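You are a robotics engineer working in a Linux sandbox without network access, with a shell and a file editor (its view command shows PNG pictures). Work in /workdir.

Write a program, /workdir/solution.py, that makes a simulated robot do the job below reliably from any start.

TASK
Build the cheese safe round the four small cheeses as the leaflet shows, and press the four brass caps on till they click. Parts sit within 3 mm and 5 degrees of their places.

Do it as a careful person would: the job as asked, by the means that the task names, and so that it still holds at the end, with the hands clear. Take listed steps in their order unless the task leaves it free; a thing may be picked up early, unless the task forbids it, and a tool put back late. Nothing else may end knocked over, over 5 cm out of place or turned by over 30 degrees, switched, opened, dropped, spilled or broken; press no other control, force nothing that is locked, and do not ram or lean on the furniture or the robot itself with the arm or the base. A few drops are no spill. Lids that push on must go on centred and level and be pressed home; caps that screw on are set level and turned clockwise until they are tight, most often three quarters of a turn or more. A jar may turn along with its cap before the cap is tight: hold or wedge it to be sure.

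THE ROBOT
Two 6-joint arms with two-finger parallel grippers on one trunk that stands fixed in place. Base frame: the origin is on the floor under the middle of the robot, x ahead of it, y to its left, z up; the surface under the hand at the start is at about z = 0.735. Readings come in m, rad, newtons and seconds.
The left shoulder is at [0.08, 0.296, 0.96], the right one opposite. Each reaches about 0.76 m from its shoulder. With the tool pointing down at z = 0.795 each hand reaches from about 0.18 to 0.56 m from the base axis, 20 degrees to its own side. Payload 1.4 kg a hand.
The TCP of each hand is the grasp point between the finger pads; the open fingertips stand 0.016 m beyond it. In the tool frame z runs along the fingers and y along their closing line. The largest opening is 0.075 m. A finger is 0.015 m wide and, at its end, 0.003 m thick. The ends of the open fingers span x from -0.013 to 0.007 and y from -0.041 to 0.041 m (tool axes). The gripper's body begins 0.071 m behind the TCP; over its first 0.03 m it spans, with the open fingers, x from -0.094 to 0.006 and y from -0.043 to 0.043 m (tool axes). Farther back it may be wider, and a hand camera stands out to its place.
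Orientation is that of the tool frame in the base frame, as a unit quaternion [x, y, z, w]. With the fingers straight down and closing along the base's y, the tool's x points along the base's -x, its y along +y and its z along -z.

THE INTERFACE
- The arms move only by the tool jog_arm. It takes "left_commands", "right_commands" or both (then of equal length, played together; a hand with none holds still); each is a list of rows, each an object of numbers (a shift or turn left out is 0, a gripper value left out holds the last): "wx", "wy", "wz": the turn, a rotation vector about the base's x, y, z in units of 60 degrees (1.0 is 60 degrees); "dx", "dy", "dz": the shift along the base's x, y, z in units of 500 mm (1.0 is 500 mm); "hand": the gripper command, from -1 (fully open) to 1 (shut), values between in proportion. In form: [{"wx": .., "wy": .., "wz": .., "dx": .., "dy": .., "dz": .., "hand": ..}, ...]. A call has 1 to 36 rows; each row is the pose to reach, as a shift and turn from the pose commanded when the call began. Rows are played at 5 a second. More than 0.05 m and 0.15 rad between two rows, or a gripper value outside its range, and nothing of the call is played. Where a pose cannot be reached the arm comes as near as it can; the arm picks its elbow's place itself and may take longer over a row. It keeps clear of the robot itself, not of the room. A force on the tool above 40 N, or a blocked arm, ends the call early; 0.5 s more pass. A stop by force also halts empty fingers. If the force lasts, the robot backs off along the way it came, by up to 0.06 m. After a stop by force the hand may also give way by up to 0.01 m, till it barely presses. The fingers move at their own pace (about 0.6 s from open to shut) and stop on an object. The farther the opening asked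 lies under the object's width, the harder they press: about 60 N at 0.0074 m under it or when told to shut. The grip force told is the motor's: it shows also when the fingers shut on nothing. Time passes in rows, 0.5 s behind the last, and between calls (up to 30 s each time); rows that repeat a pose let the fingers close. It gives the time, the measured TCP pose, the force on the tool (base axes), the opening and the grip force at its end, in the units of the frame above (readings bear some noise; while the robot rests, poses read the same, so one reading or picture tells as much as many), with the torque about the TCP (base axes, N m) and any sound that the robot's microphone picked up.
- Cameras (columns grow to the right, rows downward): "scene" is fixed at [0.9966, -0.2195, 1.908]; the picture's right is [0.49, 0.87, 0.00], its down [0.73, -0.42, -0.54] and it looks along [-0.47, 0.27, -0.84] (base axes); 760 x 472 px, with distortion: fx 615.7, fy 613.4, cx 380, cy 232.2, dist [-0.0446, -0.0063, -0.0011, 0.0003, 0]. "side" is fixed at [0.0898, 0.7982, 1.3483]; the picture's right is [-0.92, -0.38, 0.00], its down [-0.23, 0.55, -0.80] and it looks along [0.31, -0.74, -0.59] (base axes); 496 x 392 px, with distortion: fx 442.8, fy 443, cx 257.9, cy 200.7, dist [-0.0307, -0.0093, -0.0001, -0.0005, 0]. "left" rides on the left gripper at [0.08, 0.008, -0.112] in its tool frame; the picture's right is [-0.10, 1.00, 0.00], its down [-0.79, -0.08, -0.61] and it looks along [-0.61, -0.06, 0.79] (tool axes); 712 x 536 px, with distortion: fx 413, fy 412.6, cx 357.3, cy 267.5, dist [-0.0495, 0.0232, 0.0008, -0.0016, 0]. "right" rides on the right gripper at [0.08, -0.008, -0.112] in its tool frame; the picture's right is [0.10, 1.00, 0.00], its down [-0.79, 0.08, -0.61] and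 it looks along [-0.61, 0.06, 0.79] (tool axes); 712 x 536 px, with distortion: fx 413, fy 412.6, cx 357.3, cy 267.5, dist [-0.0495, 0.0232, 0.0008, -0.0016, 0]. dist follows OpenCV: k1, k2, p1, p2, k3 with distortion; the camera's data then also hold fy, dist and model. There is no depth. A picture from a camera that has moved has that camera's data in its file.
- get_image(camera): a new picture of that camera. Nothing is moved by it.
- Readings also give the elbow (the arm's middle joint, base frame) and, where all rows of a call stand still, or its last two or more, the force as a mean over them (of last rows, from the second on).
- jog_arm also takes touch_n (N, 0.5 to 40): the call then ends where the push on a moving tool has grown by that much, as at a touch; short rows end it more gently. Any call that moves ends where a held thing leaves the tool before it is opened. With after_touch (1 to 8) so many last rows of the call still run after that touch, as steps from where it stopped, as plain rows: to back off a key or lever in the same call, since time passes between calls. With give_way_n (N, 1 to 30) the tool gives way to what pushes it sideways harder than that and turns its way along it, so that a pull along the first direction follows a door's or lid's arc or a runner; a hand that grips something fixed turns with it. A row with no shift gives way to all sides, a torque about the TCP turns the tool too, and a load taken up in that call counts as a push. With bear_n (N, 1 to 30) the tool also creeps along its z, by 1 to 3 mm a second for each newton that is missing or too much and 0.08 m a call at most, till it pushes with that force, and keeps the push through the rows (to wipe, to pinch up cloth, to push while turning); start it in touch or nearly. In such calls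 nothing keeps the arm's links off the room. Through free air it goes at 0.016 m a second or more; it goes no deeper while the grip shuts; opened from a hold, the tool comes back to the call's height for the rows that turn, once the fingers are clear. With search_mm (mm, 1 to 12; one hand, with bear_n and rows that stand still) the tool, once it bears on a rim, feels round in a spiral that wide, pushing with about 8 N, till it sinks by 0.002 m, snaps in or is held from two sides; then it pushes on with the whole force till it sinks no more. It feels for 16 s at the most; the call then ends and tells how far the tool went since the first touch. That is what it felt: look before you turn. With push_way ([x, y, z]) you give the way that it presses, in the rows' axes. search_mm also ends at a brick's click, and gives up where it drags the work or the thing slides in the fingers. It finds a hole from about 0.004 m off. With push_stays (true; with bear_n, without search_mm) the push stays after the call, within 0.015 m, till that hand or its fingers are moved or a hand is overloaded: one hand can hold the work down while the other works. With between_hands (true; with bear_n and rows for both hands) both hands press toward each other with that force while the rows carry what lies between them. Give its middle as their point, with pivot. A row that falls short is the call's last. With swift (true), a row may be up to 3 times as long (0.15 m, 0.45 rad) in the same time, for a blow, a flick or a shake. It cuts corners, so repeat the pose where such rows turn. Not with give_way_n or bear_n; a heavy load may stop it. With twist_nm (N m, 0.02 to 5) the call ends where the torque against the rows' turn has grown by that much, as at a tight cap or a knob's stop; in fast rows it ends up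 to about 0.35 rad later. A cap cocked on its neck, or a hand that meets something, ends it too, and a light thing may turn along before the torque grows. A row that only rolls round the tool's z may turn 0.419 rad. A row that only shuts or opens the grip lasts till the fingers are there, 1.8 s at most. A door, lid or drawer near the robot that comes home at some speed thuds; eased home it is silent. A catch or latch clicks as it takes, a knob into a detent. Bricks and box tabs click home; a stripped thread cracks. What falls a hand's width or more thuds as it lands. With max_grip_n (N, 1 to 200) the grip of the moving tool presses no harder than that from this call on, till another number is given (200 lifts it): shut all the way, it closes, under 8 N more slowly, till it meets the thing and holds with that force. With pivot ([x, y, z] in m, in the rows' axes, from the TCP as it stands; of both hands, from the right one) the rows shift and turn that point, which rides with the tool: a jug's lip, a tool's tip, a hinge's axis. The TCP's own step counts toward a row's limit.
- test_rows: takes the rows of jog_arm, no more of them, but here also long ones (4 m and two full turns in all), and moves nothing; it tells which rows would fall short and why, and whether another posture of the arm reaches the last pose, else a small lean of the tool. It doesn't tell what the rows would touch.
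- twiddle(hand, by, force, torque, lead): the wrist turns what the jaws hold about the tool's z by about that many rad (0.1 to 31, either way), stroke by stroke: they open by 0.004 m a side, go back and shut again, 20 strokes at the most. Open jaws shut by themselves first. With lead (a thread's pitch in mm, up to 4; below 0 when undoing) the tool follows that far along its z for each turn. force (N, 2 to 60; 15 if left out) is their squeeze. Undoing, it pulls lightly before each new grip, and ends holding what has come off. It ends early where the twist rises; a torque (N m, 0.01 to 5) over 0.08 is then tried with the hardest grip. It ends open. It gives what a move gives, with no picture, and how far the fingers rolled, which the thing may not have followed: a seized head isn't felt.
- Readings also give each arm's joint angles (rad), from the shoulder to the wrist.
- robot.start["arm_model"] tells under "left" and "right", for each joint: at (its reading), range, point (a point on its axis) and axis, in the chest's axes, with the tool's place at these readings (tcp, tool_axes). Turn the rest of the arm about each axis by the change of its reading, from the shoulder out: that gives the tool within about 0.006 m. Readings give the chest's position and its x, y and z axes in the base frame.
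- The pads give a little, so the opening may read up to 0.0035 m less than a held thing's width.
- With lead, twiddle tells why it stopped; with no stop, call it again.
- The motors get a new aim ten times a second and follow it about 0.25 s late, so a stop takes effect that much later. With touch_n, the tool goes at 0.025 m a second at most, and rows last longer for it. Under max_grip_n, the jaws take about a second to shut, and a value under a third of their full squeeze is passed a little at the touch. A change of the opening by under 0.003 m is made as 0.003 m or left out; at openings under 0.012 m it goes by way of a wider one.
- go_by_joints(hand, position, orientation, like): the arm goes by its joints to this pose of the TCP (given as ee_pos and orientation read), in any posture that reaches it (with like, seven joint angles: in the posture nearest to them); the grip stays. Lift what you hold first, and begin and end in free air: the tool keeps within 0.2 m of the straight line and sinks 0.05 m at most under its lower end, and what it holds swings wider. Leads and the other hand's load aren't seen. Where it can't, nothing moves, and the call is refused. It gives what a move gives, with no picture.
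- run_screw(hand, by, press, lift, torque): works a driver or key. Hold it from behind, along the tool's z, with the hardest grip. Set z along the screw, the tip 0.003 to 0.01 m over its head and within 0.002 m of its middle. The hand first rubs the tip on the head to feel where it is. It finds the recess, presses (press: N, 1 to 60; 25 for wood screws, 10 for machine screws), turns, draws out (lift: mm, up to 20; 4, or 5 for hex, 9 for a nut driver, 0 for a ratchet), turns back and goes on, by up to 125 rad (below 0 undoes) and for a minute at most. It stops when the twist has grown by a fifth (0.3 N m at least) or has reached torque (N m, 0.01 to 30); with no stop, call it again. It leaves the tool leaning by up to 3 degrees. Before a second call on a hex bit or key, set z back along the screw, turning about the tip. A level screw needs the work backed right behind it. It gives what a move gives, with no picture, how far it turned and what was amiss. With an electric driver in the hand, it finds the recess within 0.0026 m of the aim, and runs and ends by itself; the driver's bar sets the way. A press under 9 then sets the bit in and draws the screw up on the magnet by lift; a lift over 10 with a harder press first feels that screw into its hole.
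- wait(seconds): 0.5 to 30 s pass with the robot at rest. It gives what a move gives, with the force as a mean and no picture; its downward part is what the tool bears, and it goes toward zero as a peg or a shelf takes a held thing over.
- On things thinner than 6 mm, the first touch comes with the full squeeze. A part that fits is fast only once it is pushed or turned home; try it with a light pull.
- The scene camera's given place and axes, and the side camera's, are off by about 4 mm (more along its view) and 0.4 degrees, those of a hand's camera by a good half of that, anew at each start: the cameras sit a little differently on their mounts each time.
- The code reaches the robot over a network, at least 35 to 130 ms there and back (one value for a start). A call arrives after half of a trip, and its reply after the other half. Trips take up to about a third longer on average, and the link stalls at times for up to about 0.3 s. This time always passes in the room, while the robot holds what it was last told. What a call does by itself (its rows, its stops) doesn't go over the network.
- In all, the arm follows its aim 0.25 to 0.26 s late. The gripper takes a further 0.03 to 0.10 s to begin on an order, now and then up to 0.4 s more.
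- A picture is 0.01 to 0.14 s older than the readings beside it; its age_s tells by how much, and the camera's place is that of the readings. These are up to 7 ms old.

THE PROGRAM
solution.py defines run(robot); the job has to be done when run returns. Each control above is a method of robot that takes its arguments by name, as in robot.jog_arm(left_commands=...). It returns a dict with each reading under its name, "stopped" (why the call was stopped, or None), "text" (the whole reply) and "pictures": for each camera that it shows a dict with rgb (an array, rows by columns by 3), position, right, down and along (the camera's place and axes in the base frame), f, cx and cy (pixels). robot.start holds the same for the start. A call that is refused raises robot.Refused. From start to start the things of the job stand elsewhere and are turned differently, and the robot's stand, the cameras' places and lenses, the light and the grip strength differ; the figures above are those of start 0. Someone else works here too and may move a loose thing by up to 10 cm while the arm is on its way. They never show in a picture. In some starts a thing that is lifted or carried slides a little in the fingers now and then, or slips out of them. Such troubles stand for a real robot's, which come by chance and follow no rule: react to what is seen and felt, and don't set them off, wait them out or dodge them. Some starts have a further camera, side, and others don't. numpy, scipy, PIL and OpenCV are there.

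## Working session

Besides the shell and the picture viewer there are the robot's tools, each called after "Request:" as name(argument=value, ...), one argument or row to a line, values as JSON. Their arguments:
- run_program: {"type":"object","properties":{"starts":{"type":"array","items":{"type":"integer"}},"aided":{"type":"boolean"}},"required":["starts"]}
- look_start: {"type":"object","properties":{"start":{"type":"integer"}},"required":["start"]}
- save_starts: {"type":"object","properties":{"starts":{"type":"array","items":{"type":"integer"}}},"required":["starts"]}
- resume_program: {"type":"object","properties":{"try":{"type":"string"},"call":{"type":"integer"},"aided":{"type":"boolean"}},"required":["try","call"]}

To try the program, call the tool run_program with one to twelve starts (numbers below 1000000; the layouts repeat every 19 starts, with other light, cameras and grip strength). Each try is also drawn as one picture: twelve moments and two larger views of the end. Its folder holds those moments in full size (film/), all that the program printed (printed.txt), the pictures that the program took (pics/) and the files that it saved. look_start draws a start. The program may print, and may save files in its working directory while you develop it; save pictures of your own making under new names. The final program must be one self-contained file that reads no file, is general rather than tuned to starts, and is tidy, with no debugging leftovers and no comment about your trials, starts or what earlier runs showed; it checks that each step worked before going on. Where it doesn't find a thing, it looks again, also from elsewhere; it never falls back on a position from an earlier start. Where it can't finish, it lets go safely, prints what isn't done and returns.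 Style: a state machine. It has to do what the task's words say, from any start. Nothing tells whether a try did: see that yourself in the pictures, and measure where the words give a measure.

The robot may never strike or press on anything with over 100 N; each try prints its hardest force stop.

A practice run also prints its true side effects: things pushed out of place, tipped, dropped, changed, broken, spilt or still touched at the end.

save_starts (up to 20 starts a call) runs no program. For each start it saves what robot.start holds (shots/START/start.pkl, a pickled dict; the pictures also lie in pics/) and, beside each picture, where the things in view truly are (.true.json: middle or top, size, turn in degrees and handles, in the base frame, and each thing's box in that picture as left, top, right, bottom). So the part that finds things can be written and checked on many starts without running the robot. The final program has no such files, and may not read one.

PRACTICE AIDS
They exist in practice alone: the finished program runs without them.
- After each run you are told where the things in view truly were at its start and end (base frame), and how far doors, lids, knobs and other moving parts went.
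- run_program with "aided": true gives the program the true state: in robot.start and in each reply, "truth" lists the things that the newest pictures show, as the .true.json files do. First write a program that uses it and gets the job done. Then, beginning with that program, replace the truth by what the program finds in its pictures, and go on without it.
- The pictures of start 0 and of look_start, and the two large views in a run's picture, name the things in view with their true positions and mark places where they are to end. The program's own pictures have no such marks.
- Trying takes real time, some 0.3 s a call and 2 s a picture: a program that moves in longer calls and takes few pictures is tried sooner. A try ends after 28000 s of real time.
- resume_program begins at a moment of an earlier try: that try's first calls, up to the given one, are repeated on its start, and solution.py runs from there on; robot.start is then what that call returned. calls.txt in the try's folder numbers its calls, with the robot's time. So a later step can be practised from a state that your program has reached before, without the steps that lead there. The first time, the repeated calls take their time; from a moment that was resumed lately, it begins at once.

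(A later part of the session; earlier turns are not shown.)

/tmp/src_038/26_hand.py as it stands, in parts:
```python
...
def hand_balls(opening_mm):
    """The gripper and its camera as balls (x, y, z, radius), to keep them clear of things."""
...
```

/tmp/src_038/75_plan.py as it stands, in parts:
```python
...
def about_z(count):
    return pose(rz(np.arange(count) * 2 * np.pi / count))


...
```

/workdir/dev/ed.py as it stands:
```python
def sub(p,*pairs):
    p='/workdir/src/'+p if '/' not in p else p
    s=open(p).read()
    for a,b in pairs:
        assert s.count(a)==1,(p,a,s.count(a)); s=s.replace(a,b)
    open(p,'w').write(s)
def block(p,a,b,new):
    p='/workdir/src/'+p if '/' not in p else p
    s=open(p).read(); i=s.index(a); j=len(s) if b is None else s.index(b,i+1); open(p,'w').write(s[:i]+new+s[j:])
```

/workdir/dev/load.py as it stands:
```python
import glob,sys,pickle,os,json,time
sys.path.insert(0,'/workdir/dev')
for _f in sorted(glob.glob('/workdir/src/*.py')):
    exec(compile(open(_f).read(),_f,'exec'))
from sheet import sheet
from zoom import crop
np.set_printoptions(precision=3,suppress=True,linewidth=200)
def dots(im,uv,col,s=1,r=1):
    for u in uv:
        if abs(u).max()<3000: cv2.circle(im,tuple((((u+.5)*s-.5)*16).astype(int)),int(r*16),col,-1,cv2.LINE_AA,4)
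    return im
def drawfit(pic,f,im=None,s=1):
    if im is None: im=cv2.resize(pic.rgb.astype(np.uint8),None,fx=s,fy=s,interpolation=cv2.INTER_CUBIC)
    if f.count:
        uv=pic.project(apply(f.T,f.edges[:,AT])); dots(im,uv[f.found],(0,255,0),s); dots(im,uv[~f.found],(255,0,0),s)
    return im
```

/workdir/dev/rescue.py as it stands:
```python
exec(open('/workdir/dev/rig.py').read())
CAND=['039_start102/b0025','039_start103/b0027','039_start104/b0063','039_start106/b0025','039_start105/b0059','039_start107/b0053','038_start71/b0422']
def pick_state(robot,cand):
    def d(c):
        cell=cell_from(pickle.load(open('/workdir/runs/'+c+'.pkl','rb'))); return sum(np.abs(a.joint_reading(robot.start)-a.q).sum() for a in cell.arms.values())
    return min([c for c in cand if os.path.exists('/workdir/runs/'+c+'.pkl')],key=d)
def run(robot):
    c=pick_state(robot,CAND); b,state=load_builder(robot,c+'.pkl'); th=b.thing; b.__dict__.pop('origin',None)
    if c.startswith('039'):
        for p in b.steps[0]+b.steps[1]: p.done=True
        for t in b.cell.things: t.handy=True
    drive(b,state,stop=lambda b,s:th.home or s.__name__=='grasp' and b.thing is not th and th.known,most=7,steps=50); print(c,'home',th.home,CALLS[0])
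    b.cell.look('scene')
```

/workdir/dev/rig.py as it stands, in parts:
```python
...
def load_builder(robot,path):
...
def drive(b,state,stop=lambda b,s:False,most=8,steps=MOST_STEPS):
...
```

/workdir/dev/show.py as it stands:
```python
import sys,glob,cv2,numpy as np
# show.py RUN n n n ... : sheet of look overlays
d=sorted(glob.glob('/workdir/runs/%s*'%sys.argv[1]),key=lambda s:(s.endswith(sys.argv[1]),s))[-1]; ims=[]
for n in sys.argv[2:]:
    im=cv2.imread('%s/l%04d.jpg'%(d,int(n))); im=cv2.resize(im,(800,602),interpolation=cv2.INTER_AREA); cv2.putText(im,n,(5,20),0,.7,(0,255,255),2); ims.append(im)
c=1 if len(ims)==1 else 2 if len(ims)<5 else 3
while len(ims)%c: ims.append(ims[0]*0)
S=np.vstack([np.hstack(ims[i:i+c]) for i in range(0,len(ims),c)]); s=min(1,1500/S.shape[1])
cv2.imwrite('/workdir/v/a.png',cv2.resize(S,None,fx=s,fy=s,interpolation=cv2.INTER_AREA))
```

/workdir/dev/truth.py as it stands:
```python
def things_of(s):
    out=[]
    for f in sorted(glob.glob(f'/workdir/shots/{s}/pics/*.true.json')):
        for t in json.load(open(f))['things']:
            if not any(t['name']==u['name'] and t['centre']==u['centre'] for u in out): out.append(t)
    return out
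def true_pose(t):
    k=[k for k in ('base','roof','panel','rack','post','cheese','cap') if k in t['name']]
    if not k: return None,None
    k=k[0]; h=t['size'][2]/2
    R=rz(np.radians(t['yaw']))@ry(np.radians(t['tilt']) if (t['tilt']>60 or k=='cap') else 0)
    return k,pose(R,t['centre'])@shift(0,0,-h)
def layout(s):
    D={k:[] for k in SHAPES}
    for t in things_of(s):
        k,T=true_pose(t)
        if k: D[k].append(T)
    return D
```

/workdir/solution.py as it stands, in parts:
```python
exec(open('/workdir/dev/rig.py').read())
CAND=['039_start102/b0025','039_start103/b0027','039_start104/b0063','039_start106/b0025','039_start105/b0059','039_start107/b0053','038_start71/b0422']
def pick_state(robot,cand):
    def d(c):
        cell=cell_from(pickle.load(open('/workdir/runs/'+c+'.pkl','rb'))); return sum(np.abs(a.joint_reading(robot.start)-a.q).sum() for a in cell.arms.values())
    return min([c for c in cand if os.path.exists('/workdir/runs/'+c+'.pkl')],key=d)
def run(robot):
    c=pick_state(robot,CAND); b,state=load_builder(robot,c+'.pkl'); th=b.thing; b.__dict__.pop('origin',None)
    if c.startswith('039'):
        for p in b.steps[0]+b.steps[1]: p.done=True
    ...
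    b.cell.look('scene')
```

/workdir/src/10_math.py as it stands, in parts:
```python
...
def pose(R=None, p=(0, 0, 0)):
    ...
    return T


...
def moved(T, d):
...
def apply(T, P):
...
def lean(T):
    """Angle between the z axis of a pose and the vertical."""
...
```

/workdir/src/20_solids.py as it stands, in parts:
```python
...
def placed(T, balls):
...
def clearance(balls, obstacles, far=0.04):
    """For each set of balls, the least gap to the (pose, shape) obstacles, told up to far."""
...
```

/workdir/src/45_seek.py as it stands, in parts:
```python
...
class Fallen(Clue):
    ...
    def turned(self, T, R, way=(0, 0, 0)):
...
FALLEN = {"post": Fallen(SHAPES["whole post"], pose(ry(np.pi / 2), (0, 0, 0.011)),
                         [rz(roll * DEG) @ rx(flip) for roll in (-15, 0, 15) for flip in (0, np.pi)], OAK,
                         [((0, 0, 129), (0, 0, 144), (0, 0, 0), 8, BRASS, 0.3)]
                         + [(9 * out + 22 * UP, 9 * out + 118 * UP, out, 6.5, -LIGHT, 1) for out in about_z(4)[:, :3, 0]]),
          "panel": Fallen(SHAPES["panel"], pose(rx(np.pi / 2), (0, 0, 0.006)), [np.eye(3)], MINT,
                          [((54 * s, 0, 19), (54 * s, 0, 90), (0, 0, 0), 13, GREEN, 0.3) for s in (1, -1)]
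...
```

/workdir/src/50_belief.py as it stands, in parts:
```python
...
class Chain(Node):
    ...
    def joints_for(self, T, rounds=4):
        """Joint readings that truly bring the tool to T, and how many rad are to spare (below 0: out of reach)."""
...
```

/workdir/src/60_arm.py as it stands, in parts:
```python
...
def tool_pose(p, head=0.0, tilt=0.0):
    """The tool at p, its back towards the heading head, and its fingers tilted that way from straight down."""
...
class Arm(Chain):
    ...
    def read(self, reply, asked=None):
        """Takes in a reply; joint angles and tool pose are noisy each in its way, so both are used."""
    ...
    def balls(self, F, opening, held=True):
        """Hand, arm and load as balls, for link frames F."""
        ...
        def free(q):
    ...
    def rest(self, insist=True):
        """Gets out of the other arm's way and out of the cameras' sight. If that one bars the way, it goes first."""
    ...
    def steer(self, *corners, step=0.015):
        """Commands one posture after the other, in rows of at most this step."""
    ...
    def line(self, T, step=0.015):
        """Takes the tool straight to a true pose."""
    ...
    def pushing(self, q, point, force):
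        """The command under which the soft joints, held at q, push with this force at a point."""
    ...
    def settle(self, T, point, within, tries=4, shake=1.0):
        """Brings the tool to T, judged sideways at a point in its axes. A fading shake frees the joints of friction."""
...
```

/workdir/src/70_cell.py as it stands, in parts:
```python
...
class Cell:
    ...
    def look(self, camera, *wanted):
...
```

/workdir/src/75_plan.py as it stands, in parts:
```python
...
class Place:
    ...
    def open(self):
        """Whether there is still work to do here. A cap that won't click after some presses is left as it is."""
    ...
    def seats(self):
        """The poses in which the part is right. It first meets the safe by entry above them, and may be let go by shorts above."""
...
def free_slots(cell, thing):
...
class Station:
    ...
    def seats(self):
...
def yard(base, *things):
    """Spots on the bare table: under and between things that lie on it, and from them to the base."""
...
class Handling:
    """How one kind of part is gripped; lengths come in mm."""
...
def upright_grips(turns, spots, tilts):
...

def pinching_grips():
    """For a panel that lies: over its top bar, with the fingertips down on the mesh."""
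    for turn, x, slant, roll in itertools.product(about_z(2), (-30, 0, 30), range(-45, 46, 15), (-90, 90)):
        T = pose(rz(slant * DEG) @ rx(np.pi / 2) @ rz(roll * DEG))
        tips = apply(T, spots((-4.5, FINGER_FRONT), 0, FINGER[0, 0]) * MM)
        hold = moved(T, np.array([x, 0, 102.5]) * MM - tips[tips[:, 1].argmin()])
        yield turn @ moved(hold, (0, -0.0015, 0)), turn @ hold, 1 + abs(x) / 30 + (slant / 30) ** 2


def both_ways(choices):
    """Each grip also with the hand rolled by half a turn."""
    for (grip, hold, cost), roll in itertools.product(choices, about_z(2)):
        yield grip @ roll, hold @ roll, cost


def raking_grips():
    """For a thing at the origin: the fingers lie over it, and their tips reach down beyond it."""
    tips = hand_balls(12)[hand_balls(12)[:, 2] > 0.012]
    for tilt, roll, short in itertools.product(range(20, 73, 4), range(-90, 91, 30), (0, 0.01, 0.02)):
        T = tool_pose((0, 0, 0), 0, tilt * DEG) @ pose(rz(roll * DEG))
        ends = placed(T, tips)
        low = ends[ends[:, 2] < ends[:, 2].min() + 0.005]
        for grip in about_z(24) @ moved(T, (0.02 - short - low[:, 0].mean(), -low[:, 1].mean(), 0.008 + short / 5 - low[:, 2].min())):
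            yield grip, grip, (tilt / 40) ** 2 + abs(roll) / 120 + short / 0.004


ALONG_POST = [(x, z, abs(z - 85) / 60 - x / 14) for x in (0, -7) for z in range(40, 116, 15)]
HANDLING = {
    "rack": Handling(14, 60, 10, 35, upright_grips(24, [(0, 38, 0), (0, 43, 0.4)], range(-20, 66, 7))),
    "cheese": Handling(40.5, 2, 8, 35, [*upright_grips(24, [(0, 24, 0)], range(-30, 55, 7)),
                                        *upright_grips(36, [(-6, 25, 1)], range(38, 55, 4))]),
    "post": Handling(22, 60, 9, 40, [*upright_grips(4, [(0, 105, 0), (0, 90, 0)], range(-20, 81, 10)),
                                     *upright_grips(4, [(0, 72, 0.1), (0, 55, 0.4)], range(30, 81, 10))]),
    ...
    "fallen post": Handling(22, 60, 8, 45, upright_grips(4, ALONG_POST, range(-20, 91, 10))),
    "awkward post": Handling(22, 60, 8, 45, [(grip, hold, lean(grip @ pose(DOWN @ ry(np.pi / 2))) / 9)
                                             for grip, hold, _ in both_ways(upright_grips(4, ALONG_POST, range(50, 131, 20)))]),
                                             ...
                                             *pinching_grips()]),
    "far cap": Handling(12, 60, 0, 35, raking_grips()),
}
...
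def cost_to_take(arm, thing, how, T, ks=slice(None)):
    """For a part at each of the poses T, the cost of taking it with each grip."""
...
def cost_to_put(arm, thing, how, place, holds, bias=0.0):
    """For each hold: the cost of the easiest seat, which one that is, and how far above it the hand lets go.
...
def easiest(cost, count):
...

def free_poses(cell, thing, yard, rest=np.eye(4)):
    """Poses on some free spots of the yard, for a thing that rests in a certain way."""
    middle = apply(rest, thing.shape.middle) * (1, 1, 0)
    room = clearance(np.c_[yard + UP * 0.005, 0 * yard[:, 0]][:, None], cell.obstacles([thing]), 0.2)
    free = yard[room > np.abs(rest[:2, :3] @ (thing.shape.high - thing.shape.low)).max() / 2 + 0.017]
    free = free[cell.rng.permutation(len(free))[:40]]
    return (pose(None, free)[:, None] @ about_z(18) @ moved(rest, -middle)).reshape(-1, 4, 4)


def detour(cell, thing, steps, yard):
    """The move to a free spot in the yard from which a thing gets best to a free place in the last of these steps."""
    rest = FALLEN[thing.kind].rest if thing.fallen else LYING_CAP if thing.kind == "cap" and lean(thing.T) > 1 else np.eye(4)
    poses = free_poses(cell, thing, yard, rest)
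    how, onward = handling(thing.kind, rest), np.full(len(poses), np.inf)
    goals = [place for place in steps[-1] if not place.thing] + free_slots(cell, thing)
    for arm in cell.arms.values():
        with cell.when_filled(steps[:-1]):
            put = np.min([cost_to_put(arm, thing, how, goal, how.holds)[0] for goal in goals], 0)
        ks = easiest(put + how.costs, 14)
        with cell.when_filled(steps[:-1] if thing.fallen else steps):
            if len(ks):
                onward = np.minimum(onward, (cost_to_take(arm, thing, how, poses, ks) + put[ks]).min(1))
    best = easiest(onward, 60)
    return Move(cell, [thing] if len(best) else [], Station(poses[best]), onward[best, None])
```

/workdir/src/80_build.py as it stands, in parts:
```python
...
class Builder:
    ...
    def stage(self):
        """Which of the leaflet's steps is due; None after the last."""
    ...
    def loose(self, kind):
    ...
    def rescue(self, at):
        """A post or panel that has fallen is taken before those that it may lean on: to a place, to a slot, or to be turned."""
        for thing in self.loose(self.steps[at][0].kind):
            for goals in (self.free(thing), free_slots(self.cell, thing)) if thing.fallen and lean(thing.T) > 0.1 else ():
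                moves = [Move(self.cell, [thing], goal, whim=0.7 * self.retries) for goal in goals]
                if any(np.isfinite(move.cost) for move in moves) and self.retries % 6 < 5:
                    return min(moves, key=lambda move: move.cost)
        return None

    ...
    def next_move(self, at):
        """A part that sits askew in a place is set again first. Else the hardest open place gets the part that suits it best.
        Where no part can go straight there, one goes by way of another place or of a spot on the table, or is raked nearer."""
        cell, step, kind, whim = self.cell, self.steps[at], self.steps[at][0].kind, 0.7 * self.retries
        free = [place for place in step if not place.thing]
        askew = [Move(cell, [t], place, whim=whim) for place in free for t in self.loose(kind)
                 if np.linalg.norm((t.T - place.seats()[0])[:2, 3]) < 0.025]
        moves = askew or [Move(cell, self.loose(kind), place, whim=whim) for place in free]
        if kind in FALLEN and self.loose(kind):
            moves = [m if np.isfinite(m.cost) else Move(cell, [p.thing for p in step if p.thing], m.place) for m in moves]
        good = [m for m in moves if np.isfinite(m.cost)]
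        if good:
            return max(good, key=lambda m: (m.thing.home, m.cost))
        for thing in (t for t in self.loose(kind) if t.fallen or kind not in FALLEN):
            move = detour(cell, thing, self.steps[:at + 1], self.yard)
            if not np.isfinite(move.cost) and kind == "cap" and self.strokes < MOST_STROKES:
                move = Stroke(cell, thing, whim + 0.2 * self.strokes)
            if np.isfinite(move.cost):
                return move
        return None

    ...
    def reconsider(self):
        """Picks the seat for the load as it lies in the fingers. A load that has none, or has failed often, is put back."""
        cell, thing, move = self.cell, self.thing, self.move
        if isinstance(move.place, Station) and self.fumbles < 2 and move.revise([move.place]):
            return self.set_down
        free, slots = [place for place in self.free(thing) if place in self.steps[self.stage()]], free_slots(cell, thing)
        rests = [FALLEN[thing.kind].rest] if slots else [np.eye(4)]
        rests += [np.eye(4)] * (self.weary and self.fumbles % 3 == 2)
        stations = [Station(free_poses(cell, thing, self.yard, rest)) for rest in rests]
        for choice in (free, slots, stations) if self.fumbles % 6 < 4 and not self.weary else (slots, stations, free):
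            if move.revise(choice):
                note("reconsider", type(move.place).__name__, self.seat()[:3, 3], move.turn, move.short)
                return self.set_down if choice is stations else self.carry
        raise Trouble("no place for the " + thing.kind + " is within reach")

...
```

```bash
cd /workdir && cat > /tmp/x3.py <<'EOF'
exec(open('/workdir/dev/rig.py').read())
class R: start=None; Refused=None
b,st=load_builder(R(),'042_start71/b0432.pkl'); cell=b.cell; th=[t for t in cell.things if t.fallen][0]; how=HANDLING['fallen panel']; H=how.holds[-84:]
lab=list(itertools.product(range(2),(-30,0,30),range(-45,46,15),(-90,90)))
for arm in cell.arms.values():
    take=cost_to_take(arm,th,how,th.T)[-84:]; print(arm.side,'take',[l for l,c in zip(lab,take) if np.isfinite(c)])
    for g in b.free(th)+free_slots(cell,th):
        c,_,sh=cost_to_put(arm,th,how,g,H); ik=(arm.joints_for(moved(g.seats()[:,None]@H,UP*.03),2)[1]>.05).any(0)
        print(type(g).__name__,g.seats()[0][:2,3],'ik',sorted({l[2:] for l,v in zip(lab,ik) if v}),'ok',[(l[1:],round(float(v),1)) for l,v in zip(lab[:42],c) if np.isfinite(v)])
EOF
OMP_NUM_THREADS=1 python3 /tmp/x3.py; sed -n 1,200p src/50_belief.py | grep -n -E "LOWEST|HIGHEST" | head -4
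```

```text
left take [(0, -30, -15, -90), (0, -30, 0, -90), (0, -30, 15, -90), (0, 0, 0, -90), (0, 0, 15, -90), (0, 0, 30, -90), (0, 30, 0, -90), (0, 30, 30, -90)]
Place [0.43 0.22] ik [] ok []
Slot [0.29 0.39] ik [(-45, 90), (-30, 90)] ok []
Slot [0.34 0.39] ik [] ok []
Slot [0.39 0.39] ik [] ok []
Slot [0.44 0.39] ik [] ok []
right take []
Place [0.43 0.22] ik [(-45, -90), (-30, -90), (-15, -90), (0, -90), (15, -90), (30, -90)] ok [((30, -45, -90), 3.3)]
Slot [0.29 0.39] ik [(30, -90), (45, -90)] ok []
Slot [0.34 0.39] ik [(30, -90), (45, -90)] ok []
Slot [0.39 0.39] ik [(30, -90), (45, -90)] ok []
Slot [0.44 0.39] ik [(45, -90)] ok []
104:LOWEST = np.array([-2.5, -1.5359, 0.0349, -1.5359, -1.5359, -2.0595])
105:HIGHEST = np.array([2.5, 2.0595, 3.0543, 1.5359, 1.5359, 2.0595])
```

```bash
cd /workdir && cat > /tmp/e6.py <<'EOF'
exec(open('dev/ed.py').read())
block('75_plan.py','def pinching_grips','def both_ways','''def pinching_grips():
    """For a panel whose top bar can't be had: over an upright, with the fingertips down on the mesh."""
    tips = hand_balls(30)[hand_balls(30)[:, 2] > 0]
    for turn, x, (z, tilt), roll in itertools.product(about_z(2), (-55, 55), itertools.product((35, 52, 70), range(60, 121, 10)), about_z(2)):
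        T = tool_pose((0, 0, 0), -np.pi / 2, tilt * DEG) @ roll
        low = min(placed(T, tips), key=lambda ball: ball[1] - ball[3])
        hold = moved(T, (x * MM, low[3] - low[1], z * MM - low[2]))
        if hold[2, 2] * hold[2, 0] < 0 or z < 70 or tilt >= 90:
            yield turn @ moved(hold, (0, -0.0015, 0)), turn @ hold, 2 + ((tilt - 90) / 40) ** 2 + abs(z - 60) / 30


''')
block('75_plan.py','def both_ways','def raking_grips','''def turning_grips():
    """For a post that lies and only has to be turned round on the table."""
    for (grip, _, cost), roll in itertools.product(upright_grips(1, ALONG_POST, range(50, 131, 20)), about_z(2)):
        yield grip @ roll, grip @ roll, cost - (lean(grip @ pose(DOWN)) / 45 / DEG) ** 2 + 4 * grip[2, 2] ** 2


''')
block('75_plan.py','    "awkward post"','    "far cap"','''    "awkward post": Handling(22, 60, 8, 45, turning_grips()),
    "fallen panel": Handling(15, 60, 7, 45, [*upright_grips(2, [(x, 107, abs(x) / 30) for x in range(-45, 46, 15)], range(-60, 81, 10)),
                                             *pinching_grips()]),
''')
sub('75_plan.py',('''        if hold[2, 2] * hold[2, 0] < 0 or z < 70 or tilt >= 90:
            yield turn''','''        yield turn'''))
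block('75_plan.py','def free_poses','def detour','''def free_poses(cell, thing, yard, rest=np.eye(4)):
    """Poses on some free spots of the yard, for a thing that rests in a certain way."""
    obstacles, half = cell.obstacles([thing]), np.abs(rest[:2, :3] @ (thing.shape.high - thing.shape.low)) / 2
    free = yard[clearance(np.c_[yard + UP * 0.005, 0 * yard[:, 0]][:, None], obstacles, 0.2) > half.min() + 0.017]
    free = free[cell.rng.permutation(len(free))[:80 if thing.kind in FALLEN else 40]]
    poses = (pose(None, free)[:, None] @ about_z(18) @ moved(rest, -apply(rest, thing.shape.middle) * (1, 1, 0))).reshape(-1, 4, 4)
    return poses[clearance(placed(poses, thing.shape.balls[::3]), obstacles) > 0.012] if len(poses) else poses


''')
sub('80_build.py',
('''        """A post or panel that has fallen is taken before those that it may lean on: to a place, to a slot, or to be turned."""
''','''        """A post or panel that has fallen is taken before those that it may lean on: to a place or to a slot."""
'''),
('''        if kind in FALLEN and self.loose(kind):''','''        if kind in FALLEN and any(lean(t.T) < 0.1 for t in self.loose(kind)):'''))
EOF
python3 /tmp/e6.py; cat > /tmp/x3.py <<'EOF'
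exec(open('/workdir/dev/rig.py').read())
class R: start=None; Refused=None
b,st=load_builder(R(),'042_start71/b0432.pkl'); cell=b.cell; th=[t for t in cell.things if t.fallen][0]; how=HANDLING['fallen panel']; H=how.holds[-168:]
lab=list(itertools.product(range(2),(-55,55),(35,52,70),range(60,121,10),(0,1)))
gap=np.min([s.gap(placed(H,hand_balls(29))[...,:3])-hand_balls(29)[:,3] for s in SHAPES['panel'].painted],(0,2))
print('self',[(l[2:],round(g*1e3,1)) for l,g in zip(lab[:42],gap) if g<0])
for arm in cell.arms.values():
    take=cost_to_take(arm,th,how,th.T)[-168:]; print(arm.side,'take',sorted({l[3:] for l,c in zip(lab,take) if np.isfinite(c)}))
    for g in b.free(th)+free_slots(cell,th):
        c,_,sh=cost_to_put(arm,th,how,g,H)
        print(type(g).__name__,g.seats()[0][:2,3],'ok',sorted({l[3:] for l,v in zip(lab,c) if np.isfinite(v)}),c.min().round(1))
t0=time.time(); m=detour(cell,th,b.steps[:b.stage()+1],b.yard); print('detour',m.cost,time.time()-t0)
EOF
OMP_NUM_THREADS=1 python3 /tmp/x3.py | sed 's/np.float64//g'
```

```text
self [((35, 120, 1), (-0.3))]
left take [(70, 0), (80, 0), (90, 0), (100, 0), (110, 0), (120, 0)]
Place [0.43 0.22] ok [] inf
Slot [0.29 0.39] ok [] inf
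Slot [0.34 0.39] ok [] inf
Slot [0.39 0.39] ok [(60, 0), (70, 0)] 0.8
Slot [0.44 0.39] ok [(60, 0)] 0.4
right take []
Place [0.43 0.22] ok [] inf
Slot [0.29 0.39] ok [] inf
Slot [0.34 0.39] ok [] inf
Slot [0.39 0.39] ok [] inf
Slot [0.44 0.39] ok [] inf
detour inf 1.4619665145874023
```

```bash
cd /workdir && cat > /tmp/e7.py <<'EOF'
exec(open('dev/ed.py').read())
block('75_plan.py','def pinching_grips','def turning_grips','''def pinching_grips():
    """For a panel whose top bar can't be had: over an upright, with the fingertips down on the mesh."""
    hand = hand_balls(29)
    for turn, roll, x, z, tilt in itertools.product(about_z(2), about_z(2), (-55, 55), (28, 45, 62, 76), (52, 58, 65, 72, 80, 90, 105, 120)):
        T = tool_pose((0, 0, 0), -np.pi / 2, tilt * DEG) @ roll
        low = min(placed(T, hand), key=lambda ball: ball[1] - ball[3])
        hold = moved(T, (x * MM, low[3] - low[1], z * MM - low[2]))
        if min((bar.gap(apply(hold, hand[:, :3])) - hand[:, 3]).min() for bar in SHAPES["panel"].painted) > MM:
            yield turn @ moved(hold, (0, -0.0015, 0)), turn @ hold, 2 + ((tilt - 90) / 40) ** 2 + abs(z - 55) / 40


''')
sub('75_plan.py',('''        ks = easiest(put + how.costs, 14)
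''','''        ks = easiest(np.where((rest @ how.grips)[:, 2, 2] < -0.3, put + how.costs, np.inf), 14)
'''))
EOF
python3 /tmp/e7.py; cat > /tmp/x3.py <<'EOF'
exec(open('/workdir/dev/rig.py').read())
class R: start=None; Refused=None
b,st=load_builder(R(),'042_start71/b0432.pkl'); cell=b.cell; th=[t for t in cell.things if t.fallen][0]; how=HANDLING['fallen panel']; print(len(how.grips))
m=b.rescue(b.stage()); print(m and (m.cost,type(m.place),m.grip.round(3)))
t0=time.time(); m=detour(cell,th,b.steps[:b.stage()+1],b.yard); print('detour',m.cost,time.time()-t0)
EOF
OMP_NUM_THREADS=1 python3 /tmp/x3.py | sed 's/np.float64//g'; cp dev/rescue.py solution.py
```

```text
450
None
detour 7.263796582646082 0.7545177936553955
```

```bash
cd /workdir && sed -i "s/stop=lambda b,s:th.home or s.__name__=='grasp' and b.thing is not th and th.known,most=7,steps=50/stop=lambda b,s:th.home,most=7,steps=80/" dev/rescue.py && cp dev/rescue.py solution.py
```

```text
(no output)
```

Request:
resume_program(
  try="038_start71",
  call=422,
  aided=true,
)

```text
start 71: the program ran to its end; ended at 944 s after 69 calls; force stops 0; side effects: none; picture: runs/043_start71/film.png
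truly, at the start (base frame, m): marble base middle [0.42, 0.149, 0.749], turned -93.0 degrees; grooved post middle [0.534, 0.454, 0.815], turned -80.0 degrees; grooved post middle [0.544, 0.403, 0.815], turned -80.0 degrees; grooved post middle [0.553, 0.351, 0.815], turned -80.0 degrees; grooved post middle [0.563, 0.3, 0.815], turned -80.0 degrees; slatted rack middle [0.583, -0.197, 0.759], turned -8.0 degrees; small round cheese middle [0.268, 0.259, 0.756], turned -87.0 degrees; small round cheese middle [0.277, -0.035, 0.748], turned 162.0 degrees; small round cheese middle [0.516, -0.029, 0.748], turned 136.0 degrees; small round cheese middle [0.274, 0.094, 0.756], turned 136.0 degrees; mesh panel middle [0.289, 0.386, 0.794], turned -90.0 degrees; mesh panel middle [0.339, 0.386, 0.794], turned -90.0 degrees; mesh panel middle [0.389, 0.387, 0.794], turned -90.0 degrees; mesh panel middle [0.439, 0.387, 0.794], turned -90.0 degrees; green roof middle [0.329, -0.183, 0.759], turned -95.0 degrees; brass acorn cap middle [0.572, 0.243, 0.744], turned 69.0 degrees
truly, at the end (base frame, m): marble base middle [0.42, 0.149, 0.749], turned -93.0 degrees; grooved post middle [0.346, 0.083, 0.821], turned 86.0 degrees; grooved post middle [0.486, 0.075, 0.821], turned 177.0 degrees; grooved post middle [0.494, 0.215, 0.821], turned 87.0 degrees; grooved post middle [0.354, 0.223, 0.821], turned -93.0 degrees; slatted rack middle [0.42, 0.149, 0.781], turned -4.0 degrees; small round cheese middle [0.392, 0.181, 0.78], turned -46.0 degrees; small round cheese middle [0.449, 0.117, 0.78], turned 145.0 degrees; small round cheese middle [0.388, 0.121, 0.78], turned 147.0 degrees; small round cheese middle [0.453, 0.177, 0.78], turned -150.0 degrees; mesh panel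 middle [0.35, 0.153, 0.817], turned 87.0 degrees; mesh panel middle [0.49, 0.145, 0.817], turned -93.0 degrees; mesh panel middle [0.463, 0.368, 0.762], turned -101.0 degrees; mesh panel middle [0.417, 0.079, 0.817], turned 176.0 degrees; green roof middle [0.329, -0.183, 0.759], turned -95.0 degrees; brass acorn cap middle [0.572, 0.243, 0.744], turned 69.0 degrees
T 439 missed the panel
T 450 missed the panel
T 459 missed the panel
T 468 missed the panel
T 477 missed the panel
T 489 missed the panel
Not done: 1 x panel, 1 x roof, 4 x cap
038_start71/b0422 home False 490
```

```bash
cd /workdir; cat > dev/sm.sh <<'EOF'
for r in "$@"; do echo $r; grep -E "hunt|move |TROUBLE|grasp miss|in hand|reconsider [A-Z]" runs/$r*/log.txt | cut -c1-150 | head -${N:-24}; done
EOF
bash dev/sm.sh 043
```

```text
043
[430] hunt 0.85 [0.47 0.37 0.76] 88
[432] move panel left 7.3 [0.41 0.37 0.76] Station tilt 1 0 [0.38 0.03 0.74] [55.  13.7 58.8] 0.001
[439] grasp miss [ 0.95 -0.22  7.92] opening 0.0 39.1
[439] TROUBLE missed the panel
[442] move panel left 7.3 [0.41 0.38 0.76] Station tilt 0 0 [0.38 0.03 0.74] [55.  13.7 58.8] 0.001
[450] grasp miss [1.05 0.81 7.65] opening 0.0 38.2
[450] TROUBLE missed the panel
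[452] move panel left 7.3 [0.41 0.37 0.76] Station tilt 0 0 [0.38 0.03 0.74] [55.  13.7 58.8] 0.001
[459] grasp miss [0.9  0.28 7.64] opening 0.0 38.8
[459] TROUBLE missed the panel
[461] move panel left 7.3 [0.41 0.37 0.76] Station tilt 0 0 [0.38 0.03 0.74] [55.  13.7 58.8] 0.001
[468] grasp miss [0.25 0.85 8.03] opening 0.0 38.5
[468] TROUBLE missed the panel
[470] move panel left 7.3 [0.41 0.37 0.76] Station tilt 0 0 [0.38 0.03 0.74] [55.  13.7 58.8] 0.001
[477] grasp miss [ 0.15 -0.3   7.63] opening 0.0 38.6
[477] TROUBLE missed the panel
[479] move panel left 7.3 [0.41 0.37 0.76] Station tilt 0 0 [0.38 0.03 0.74] [55.  13.7 58.8] 0.001
[482] move panel left 7.3 [0.41 0.38 0.76] Station tilt 0 0 [0.38 0.03 0.74] [55.  13.7 58.8] 0.001
[489] grasp miss [ 1.08 -0.41  7.67] opening 0.0 38.1
[489] TROUBLE missed the panel
```

```bash
cd /workdir && grep -E "^\[4(3[3-9]|4[0-9]|50)\]" runs/043_start71/log.txt | cut -c1-190; grep -E "^ ?(43[6-9]) " runs/043_start71/calls.txt | cut -c1-200; python3 dev/show.py 043_start71 437 441 >/dev/null 2>&1; ls runs/043_start71/l04[34]*
```

```text
[435] look left 0.1s panel2 n88 s0.87 x7 d0.5,-0.9,-1.9 r0.4
[435] reach True True 0.3 0.1
[435] == grasp
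[437] look left 0.1s panel2 n80 s0.78 x2 d1.0,0.1,-0.2 r0.2
[439] grasp miss [ 0.95 -0.22  7.92] opening 0.0 39.1
[439] TROUBLE missed the panel
[439] == recover
[442] == choose
[442] move panel left 7.3 [0.41 0.38 0.76] Station tilt 0 0 [0.38 0.03 0.74] [55.  13.7 58.8] 0.001
[442] == reach
[445] look left 0.2s panel2 n88 s0.87 x2 d-2.9,0.1,-1.9 r1.1
[445] reach True True 3.6 1.1
[445] == grasp
[447] look left 0.1s panel2 n80 s0.79 x1 d0.1,0.1,-0.6 r0.1
[450] grasp miss [1.05 0.81 7.65] opening 0.0 38.2
[450] TROUBLE missed the panel
[450] == recover
436 859.9 s jog_arm
437 860.0 s get_image
438 862.3 s jog_arm
439 863.7 s jog_arm
runs/043_start71/l0430.jpg
runs/043_start71/l0432.jpg
runs/043_start71/l0435.jpg
runs/043_start71/l0437.jpg
runs/043_start71/l0445.jpg
runs/043_start71/l0447.jpg
```

```bash
cd /workdir && cat > solution.py <<'EOF'
exec(open('/workdir/dev/rig.py').read())
def run(robot):
    b,state=load_builder(robot,'043_start71/b0435.pkl'); arm,th=b.arm,b.thing; arm.grip(0.002)
    for p in ((52,6,55),(20,6,55),(0,6,55),(38,6,55),(0,6,102),(0,6,80)):
        G=b.move.grip.copy(); s=np.sign(G[1,3]); G[:3,3]=np.array([p[0]*np.sign(G[0,3]),s*(p[1]+15.2),p[2]])*MM; T=th.T@G
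        arm.line(moved(T,UP*.015)); arm.settle(moved(T,UP*.01),np.zeros(3),.001,2); b.cell.look(arm.side,th); T=th.T@G
        arm.steer(arm.pushing(arm.joints_for(moved(T,-.006*UP))[0],T[:3,3],-6*UP),step=.004)
        print(p,'tip',(apply(inv(th.T)@arm.T,(0,0,.0152))/MM).round(1),arm.force); arm.line(moved(T,UP*.015))
EOF
```

```text
(no output)
```

Request:
resume_program(
  try="043_start71",
  call=435,
)

```text
start 71: the program ran to its end; ended at 914 s after 33 calls; force stops 0; side effects: none; picture: runs/044_start71/film.png
truly, at the start (base frame, m): marble base middle [0.42, 0.149, 0.749], turned -93.0 degrees; grooved post middle [0.534, 0.454, 0.815], turned -80.0 degrees; grooved post middle [0.544, 0.403, 0.815], turned -80.0 degrees; grooved post middle [0.553, 0.351, 0.815], turned -80.0 degrees; grooved post middle [0.563, 0.3, 0.815], turned -80.0 degrees; slatted rack middle [0.583, -0.197, 0.759], turned -8.0 degrees; small round cheese middle [0.268, 0.259, 0.756], turned -87.0 degrees; small round cheese middle [0.277, -0.035, 0.748], turned 162.0 degrees; small round cheese middle [0.516, -0.029, 0.748], turned 136.0 degrees; small round cheese middle [0.274, 0.094, 0.756], turned 136.0 degrees; mesh panel middle [0.289, 0.386, 0.794], turned -90.0 degrees; mesh panel middle [0.339, 0.386, 0.794], turned -90.0 degrees; mesh panel middle [0.389, 0.387, 0.794], turned -90.0 degrees; mesh panel middle [0.439, 0.387, 0.794], turned -90.0 degrees; green roof middle [0.329, -0.183, 0.759], turned -95.0 degrees; brass acorn cap middle [0.572, 0.243, 0.744], turned 69.0 degrees
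truly, at the end (base frame, m): marble base middle [0.42, 0.149, 0.749], turned -93.0 degrees; grooved post middle [0.346, 0.083, 0.821], turned 86.0 degrees; grooved post middle [0.486, 0.075, 0.821], turned 177.0 degrees; grooved post middle [0.494, 0.215, 0.821], turned 87.0 degrees; grooved post middle [0.354, 0.223, 0.821], turned -93.0 degrees; slatted rack middle [0.42, 0.149, 0.781], turned -4.0 degrees; small round cheese middle [0.392, 0.181, 0.78], turned -46.0 degrees; small round cheese middle [0.449, 0.117, 0.78], turned 145.0 degrees; small round cheese middle [0.388, 0.121, 0.78], turned 147.0 degrees; small round cheese middle [0.453, 0.177, 0.78], turned -150.0 degrees; mesh panel middle [0.35, 0.153, 0.817], turned 87.0 degrees; mesh panel middle [0.49, 0.145, 0.817], turned -93.0 degrees; mesh panel middle [0.465, 0.37, 0.762], turned -97.0 degrees; mesh panel middle [0.417, 0.079, 0.817], turned 176.0 degrees; green roof middle [0.329, -0.183, 0.759], turned -95.0 degrees; brass acorn cap middle [0.572, 0.243, 0.744], turned 69.0 degrees
(52, 6, 55) tip [50.9  4.9 55.2] [ 0.75 -0.04  8.63]
(20, 6, 55) tip [19.1  4.7 54.4] [-0.66 -0.28  8.04]
(0, 6, 55) tip [-0.9  4.9 54. ] [-0.95 -0.44  8.65]
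(38, 6, 55) tip [37.5  4.8 53.9] [-1.61 -0.54  8.08]
(0, 6, 102) tip [ -1.2   4.8 102.3] [ 2.29 -0.19  8.86]
(0, 6, 80) tip [-0.4  4.8 79.4] [ 0.06 -0.25  9.21]
```

```bash
cd /workdir && cat > /tmp/e8.py <<'EOF'
exec(open('dev/ed.py').read())
block('75_plan.py','def pinching_grips','def turning_grips','')
block('75_plan.py','    "fallen panel"','    "far cap"','''    "fallen panel": Handling(12, 60, 6, 45, [*upright_grips(2, [(x, 107, abs(x) / 30) for x in range(-45, 46, 15)], range(-60, 81, 10)),
                                             *upright_grips(2, [(-56, z, 1.5) for z in range(45, 106, 12)], range(20, 91, 10))]),
''')
sub('45_seek.py',('''pose(rx(np.pi / 2), (0, 0, 0.006)), [np.eye(3)]''','''np.eye(4), [np.eye(3)]'''))
sub('80_build.py',('''        rests = [FALLEN[thing.kind].rest] if slots else [np.eye(4)]
        rests += [np.eye(4)] * (self.weary and self.fumbles % 3 == 2)
''','''        rests = [np.eye(4), FALLEN["post"].rest] if thing.kind == "post" else [np.eye(4)]
'''))
EOF
python3 /tmp/e8.py; sed -i "s#'038_start71/b0422'#'039_start103/b0053','039_start107/b0029','039_start102/b0042'#" dev/rescue.py; python3 - <<'EOF'
exec(open('/workdir/dev/ed.py').read())
sub('/workdir/dev/rescue.py',("for p in b.steps[0]+b.steps[1]: p.done=True","for p in b.steps[0]+b.steps[1]+b.steps[2]*(th.kind=='panel'): p.done=True"),
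("    drive(b,state,stop=lambda b,s:th.home,","    if th.kind=='panel': b.free=lambda t:[]\n    drive(b,state,stop=lambda b,s:th.home or th.kind=='panel' and (s.__name__=='grasp' and b.thing is not th or s.__name__=='choose' and b.thing is th and not th.fallen),"))
EOF
cp dev/rescue.py solution.py
```

```text
(no output)
```

Request:
resume_program(
  try="039_start107",
  call=29,
)

```text
start 107: the program crashed; ended at 66 s after 0 calls; force stops 0; side effects: none; picture: runs/045_start107/film.png
truly, at the start (base frame, m): marble base middle [0.436, 0.056, 0.749], turned -89.0 degrees; grooved post middle [0.547, 0.356, 0.815], turned -91.0 degrees; grooved post middle [0.545, 0.304, 0.815], turned -91.0 degrees; grooved post middle [0.544, 0.252, 0.815], turned -91.0 degrees; grooved post middle [0.543, 0.2, 0.815], turned -91.0 degrees; slatted rack middle [0.539, -0.139, 0.759], turned -173.0 degrees; small round cheese middle [0.265, 0.16, 0.756], turned 165.0 degrees; small round cheese middle [0.417, -0.105, 0.748], turned 165.0 degrees; small round cheese middle [0.243, -0.126, 0.748], turned -82.0 degrees; small round cheese middle [0.28, -0.058, 0.756], turned 120.0 degrees; mesh panel middle [0.278, 0.279, 0.794], turned -86.0 degrees; mesh panel middle [0.328, 0.282, 0.794], turned -86.0 degrees; mesh panel middle [0.378, 0.286, 0.794], turned -86.0 degrees; mesh panel middle [0.428, 0.289, 0.794], turned -86.0 degrees; green roof middle [0.321, -0.26, 0.759], turned 173.0 degrees; brass acorn cap middle [0.33, -0.12, 0.744], turned 76.0 degrees
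truly, at the end (base frame, m): marble base middle [0.436, 0.056, 0.749], turned -89.0 degrees; grooved post middle [0.547, 0.356, 0.815], turned -91.0 degrees; grooved post middle [0.545, 0.304, 0.815], turned -91.0 degrees; grooved post middle [0.544, 0.252, 0.815], turned -91.0 degrees; grooved post middle [0.543, 0.2, 0.815], turned -91.0 degrees; slatted rack middle [0.539, -0.139, 0.759], turned -173.0 degrees; small round cheese middle [0.265, 0.16, 0.756], turned 165.0 degrees; small round cheese middle [0.417, -0.105, 0.748], turned 165.0 degrees; small round cheese middle [0.243, -0.126, 0.748], turned -82.0 degrees; small round cheese middle [0.28, -0.058, 0.756], turned 120.0 degrees; mesh panel middle [0.278, 0.279, 0.794], turned -86.0 degrees; mesh panel middle [0.323, 0.282, 0.795], turned -86.0 degrees; mesh panel middle [0.354, 0.286, 0.8], turned -86.0 degrees; mesh panel middle [0.428, 0.289, 0.794], turned -86.0 degrees; green roof middle [0.321, -0.26, 0.759], turned 173.0 degrees; brass acorn cap middle [0.33, -0.12, 0.744], turned 76.0 degrees
Traceback (most recent call last):
  File "solution.py", line 13, in run
    drive(b,state,stop=lambda b,s:th.home or th.kind=='panel' and (s.__name__=='grasp' and b.thing is not th or s.__name__=='choose' and b.thing is th and not th.fallen),most=7,steps=80); print(c,'home',th.home,CALLS[0])
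    ~~~~~^^^^^^^^^^^^^^^^^^^^^^^^^^^^^^^^^^^^^^^^^^^^^^^^^^^^^^^^^^^^^^^^^^^^^^^^^^^^^^^^^^^^^^^^^^^^^^^^^^^^^^^^^^^^^^^^^^^^^^^^^^^^^^^^^^^^^^^^^^^^^^^^^^^^^^^^^^^^^^^^^^^^^^^^^^^^^^^^^
  File "<string>", line 114, in drive
  File "<string>", line 84, in save_builder
  File "<string>", line 50, in save
AttributeError: Can't get local object 'run.<locals>.<lambda>'
```

Request:
resume_program(
  try="039_start106",
  call=25,
)

```text
start 106: the program ran to its end; ended at 401 s after 145 calls; force stops 0; side effects: none; picture: runs/046_start106/film.png
truly, at the start (base frame, m): marble base middle [0.482, 0.097, 0.749], turned -90.0 degrees; grooved post middle [0.591, 0.386, 0.815], turned -74.0 degrees; grooved post middle [0.605, 0.336, 0.815], turned -74.0 degrees; grooved post middle [0.619, 0.286, 0.815], turned -74.0 degrees; grooved post middle [0.632, 0.236, 0.815], turned -74.0 degrees; slatted rack middle [0.565, -0.095, 0.759], turned -81.0 degrees; small round cheese middle [0.339, 0.218, 0.756], turned -29.0 degrees; small round cheese middle [0.316, 0.145, 0.756], turned 153.0 degrees; small round cheese middle [0.307, 0.06, 0.756], turned 76.0 degrees; small round cheese middle [0.326, -0.009, 0.756], turned 118.0 degrees; mesh panel middle [0.333, 0.337, 0.794], turned -90.0 degrees; mesh panel middle [0.383, 0.337, 0.794], turned -90.0 degrees; mesh panel middle [0.433, 0.337, 0.794], turned -90.0 degrees; mesh panel middle [0.483, 0.337, 0.794], turned -90.0 degrees; green roof middle [0.388, -0.186, 0.759], turned -87.0 degrees; brass acorn cap middle [0.54, -0.21, 0.744], turned 87.0 degrees
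truly, at the end (base frame, m): marble base middle [0.482, 0.097, 0.749], turned -90.0 degrees; grooved post middle [0.55, 0.351, 0.767], turned 16.0 degrees; grooved post middle [0.412, 0.027, 0.821], turned -91.0 degrees; grooved post middle [0.412, 0.167, 0.821], turned -91.0 degrees; grooved post middle [0.552, 0.027, 0.821], turned 179.0 degrees; slatted rack middle [0.565, -0.095, 0.759], turned -81.0 degrees; small round cheese middle [0.339, 0.218, 0.756], turned -29.0 degrees; small round cheese middle [0.316, 0.145, 0.756], turned 153.0 degrees; small round cheese middle [0.307, 0.06, 0.756], turned 76.0 degrees; small round cheese middle [0.326, -0.009, 0.756], turned 118.0 degrees; mesh panel middle [0.333, 0.337, 0.794], turned -90.0 degrees; mesh panel middle [0.383, 0.337, 0.794], turned -90.0 degrees; mesh panel middle [0.433, 0.337, 0.794], turned -90.0 degrees; mesh panel middle [0.483, 0.337, 0.794], turned -90.0 degrees; green roof middle [0.388, -0.186, 0.759], turned -87.0 degrees; brass acorn cap middle [0.54, -0.21, 0.744], turned 87.0 degrees
Not done: 1 x post, 4 x panel, 1 x roof, 4 x cap
039_start106/b0025 home False 169
```

```bash
cd /workdir; bash dev/sm.sh 045 046
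```

```text
045
046
[38] hunt 0.79 [0.55 0.36 0.77] 91
[40] move post left 0.8 [0.6  0.34 0.74] Place tilt 30 30 [0.41 0.03 0.75] [  0.   0. 105.] 0.0
[47] grasp miss [-0.07  0.94  1.81] opening 21.3 55.7
[49] in hand [ 1.16  0.05  0.92 -0.68  0.1  -0.91]
[49] reconsider Place [0.41 0.03 0.75] 1 0.0
[67] move post left 1.8 [0.63 0.24 0.74] Place tilt 50 50 [0.55 0.03 0.75] [  0.   0. 105.] 0.0
[74] grasp miss [-0.12  0.58  0.12] opening 21.3 55.7
[76] in hand [ 0.32  0.13 -0.3  -1.11 -0.56 -0.17]
[76] reconsider Place [0.55 0.03 0.75] 0 0.0
[97] move post left 0.5 [0.62 0.29 0.74] Place tilt 30 30 [0.41 0.17 0.75] [  0.   0. 105.] 0.0
[104] grasp miss [-0.48  1.1   1.48] opening 21.3 56.2
[106] in hand [ 0.95  0.11  0.49 -0.5  -0.06 -1.12]
[106] reconsider Place [0.41 0.17 0.75] 1 0.0
```

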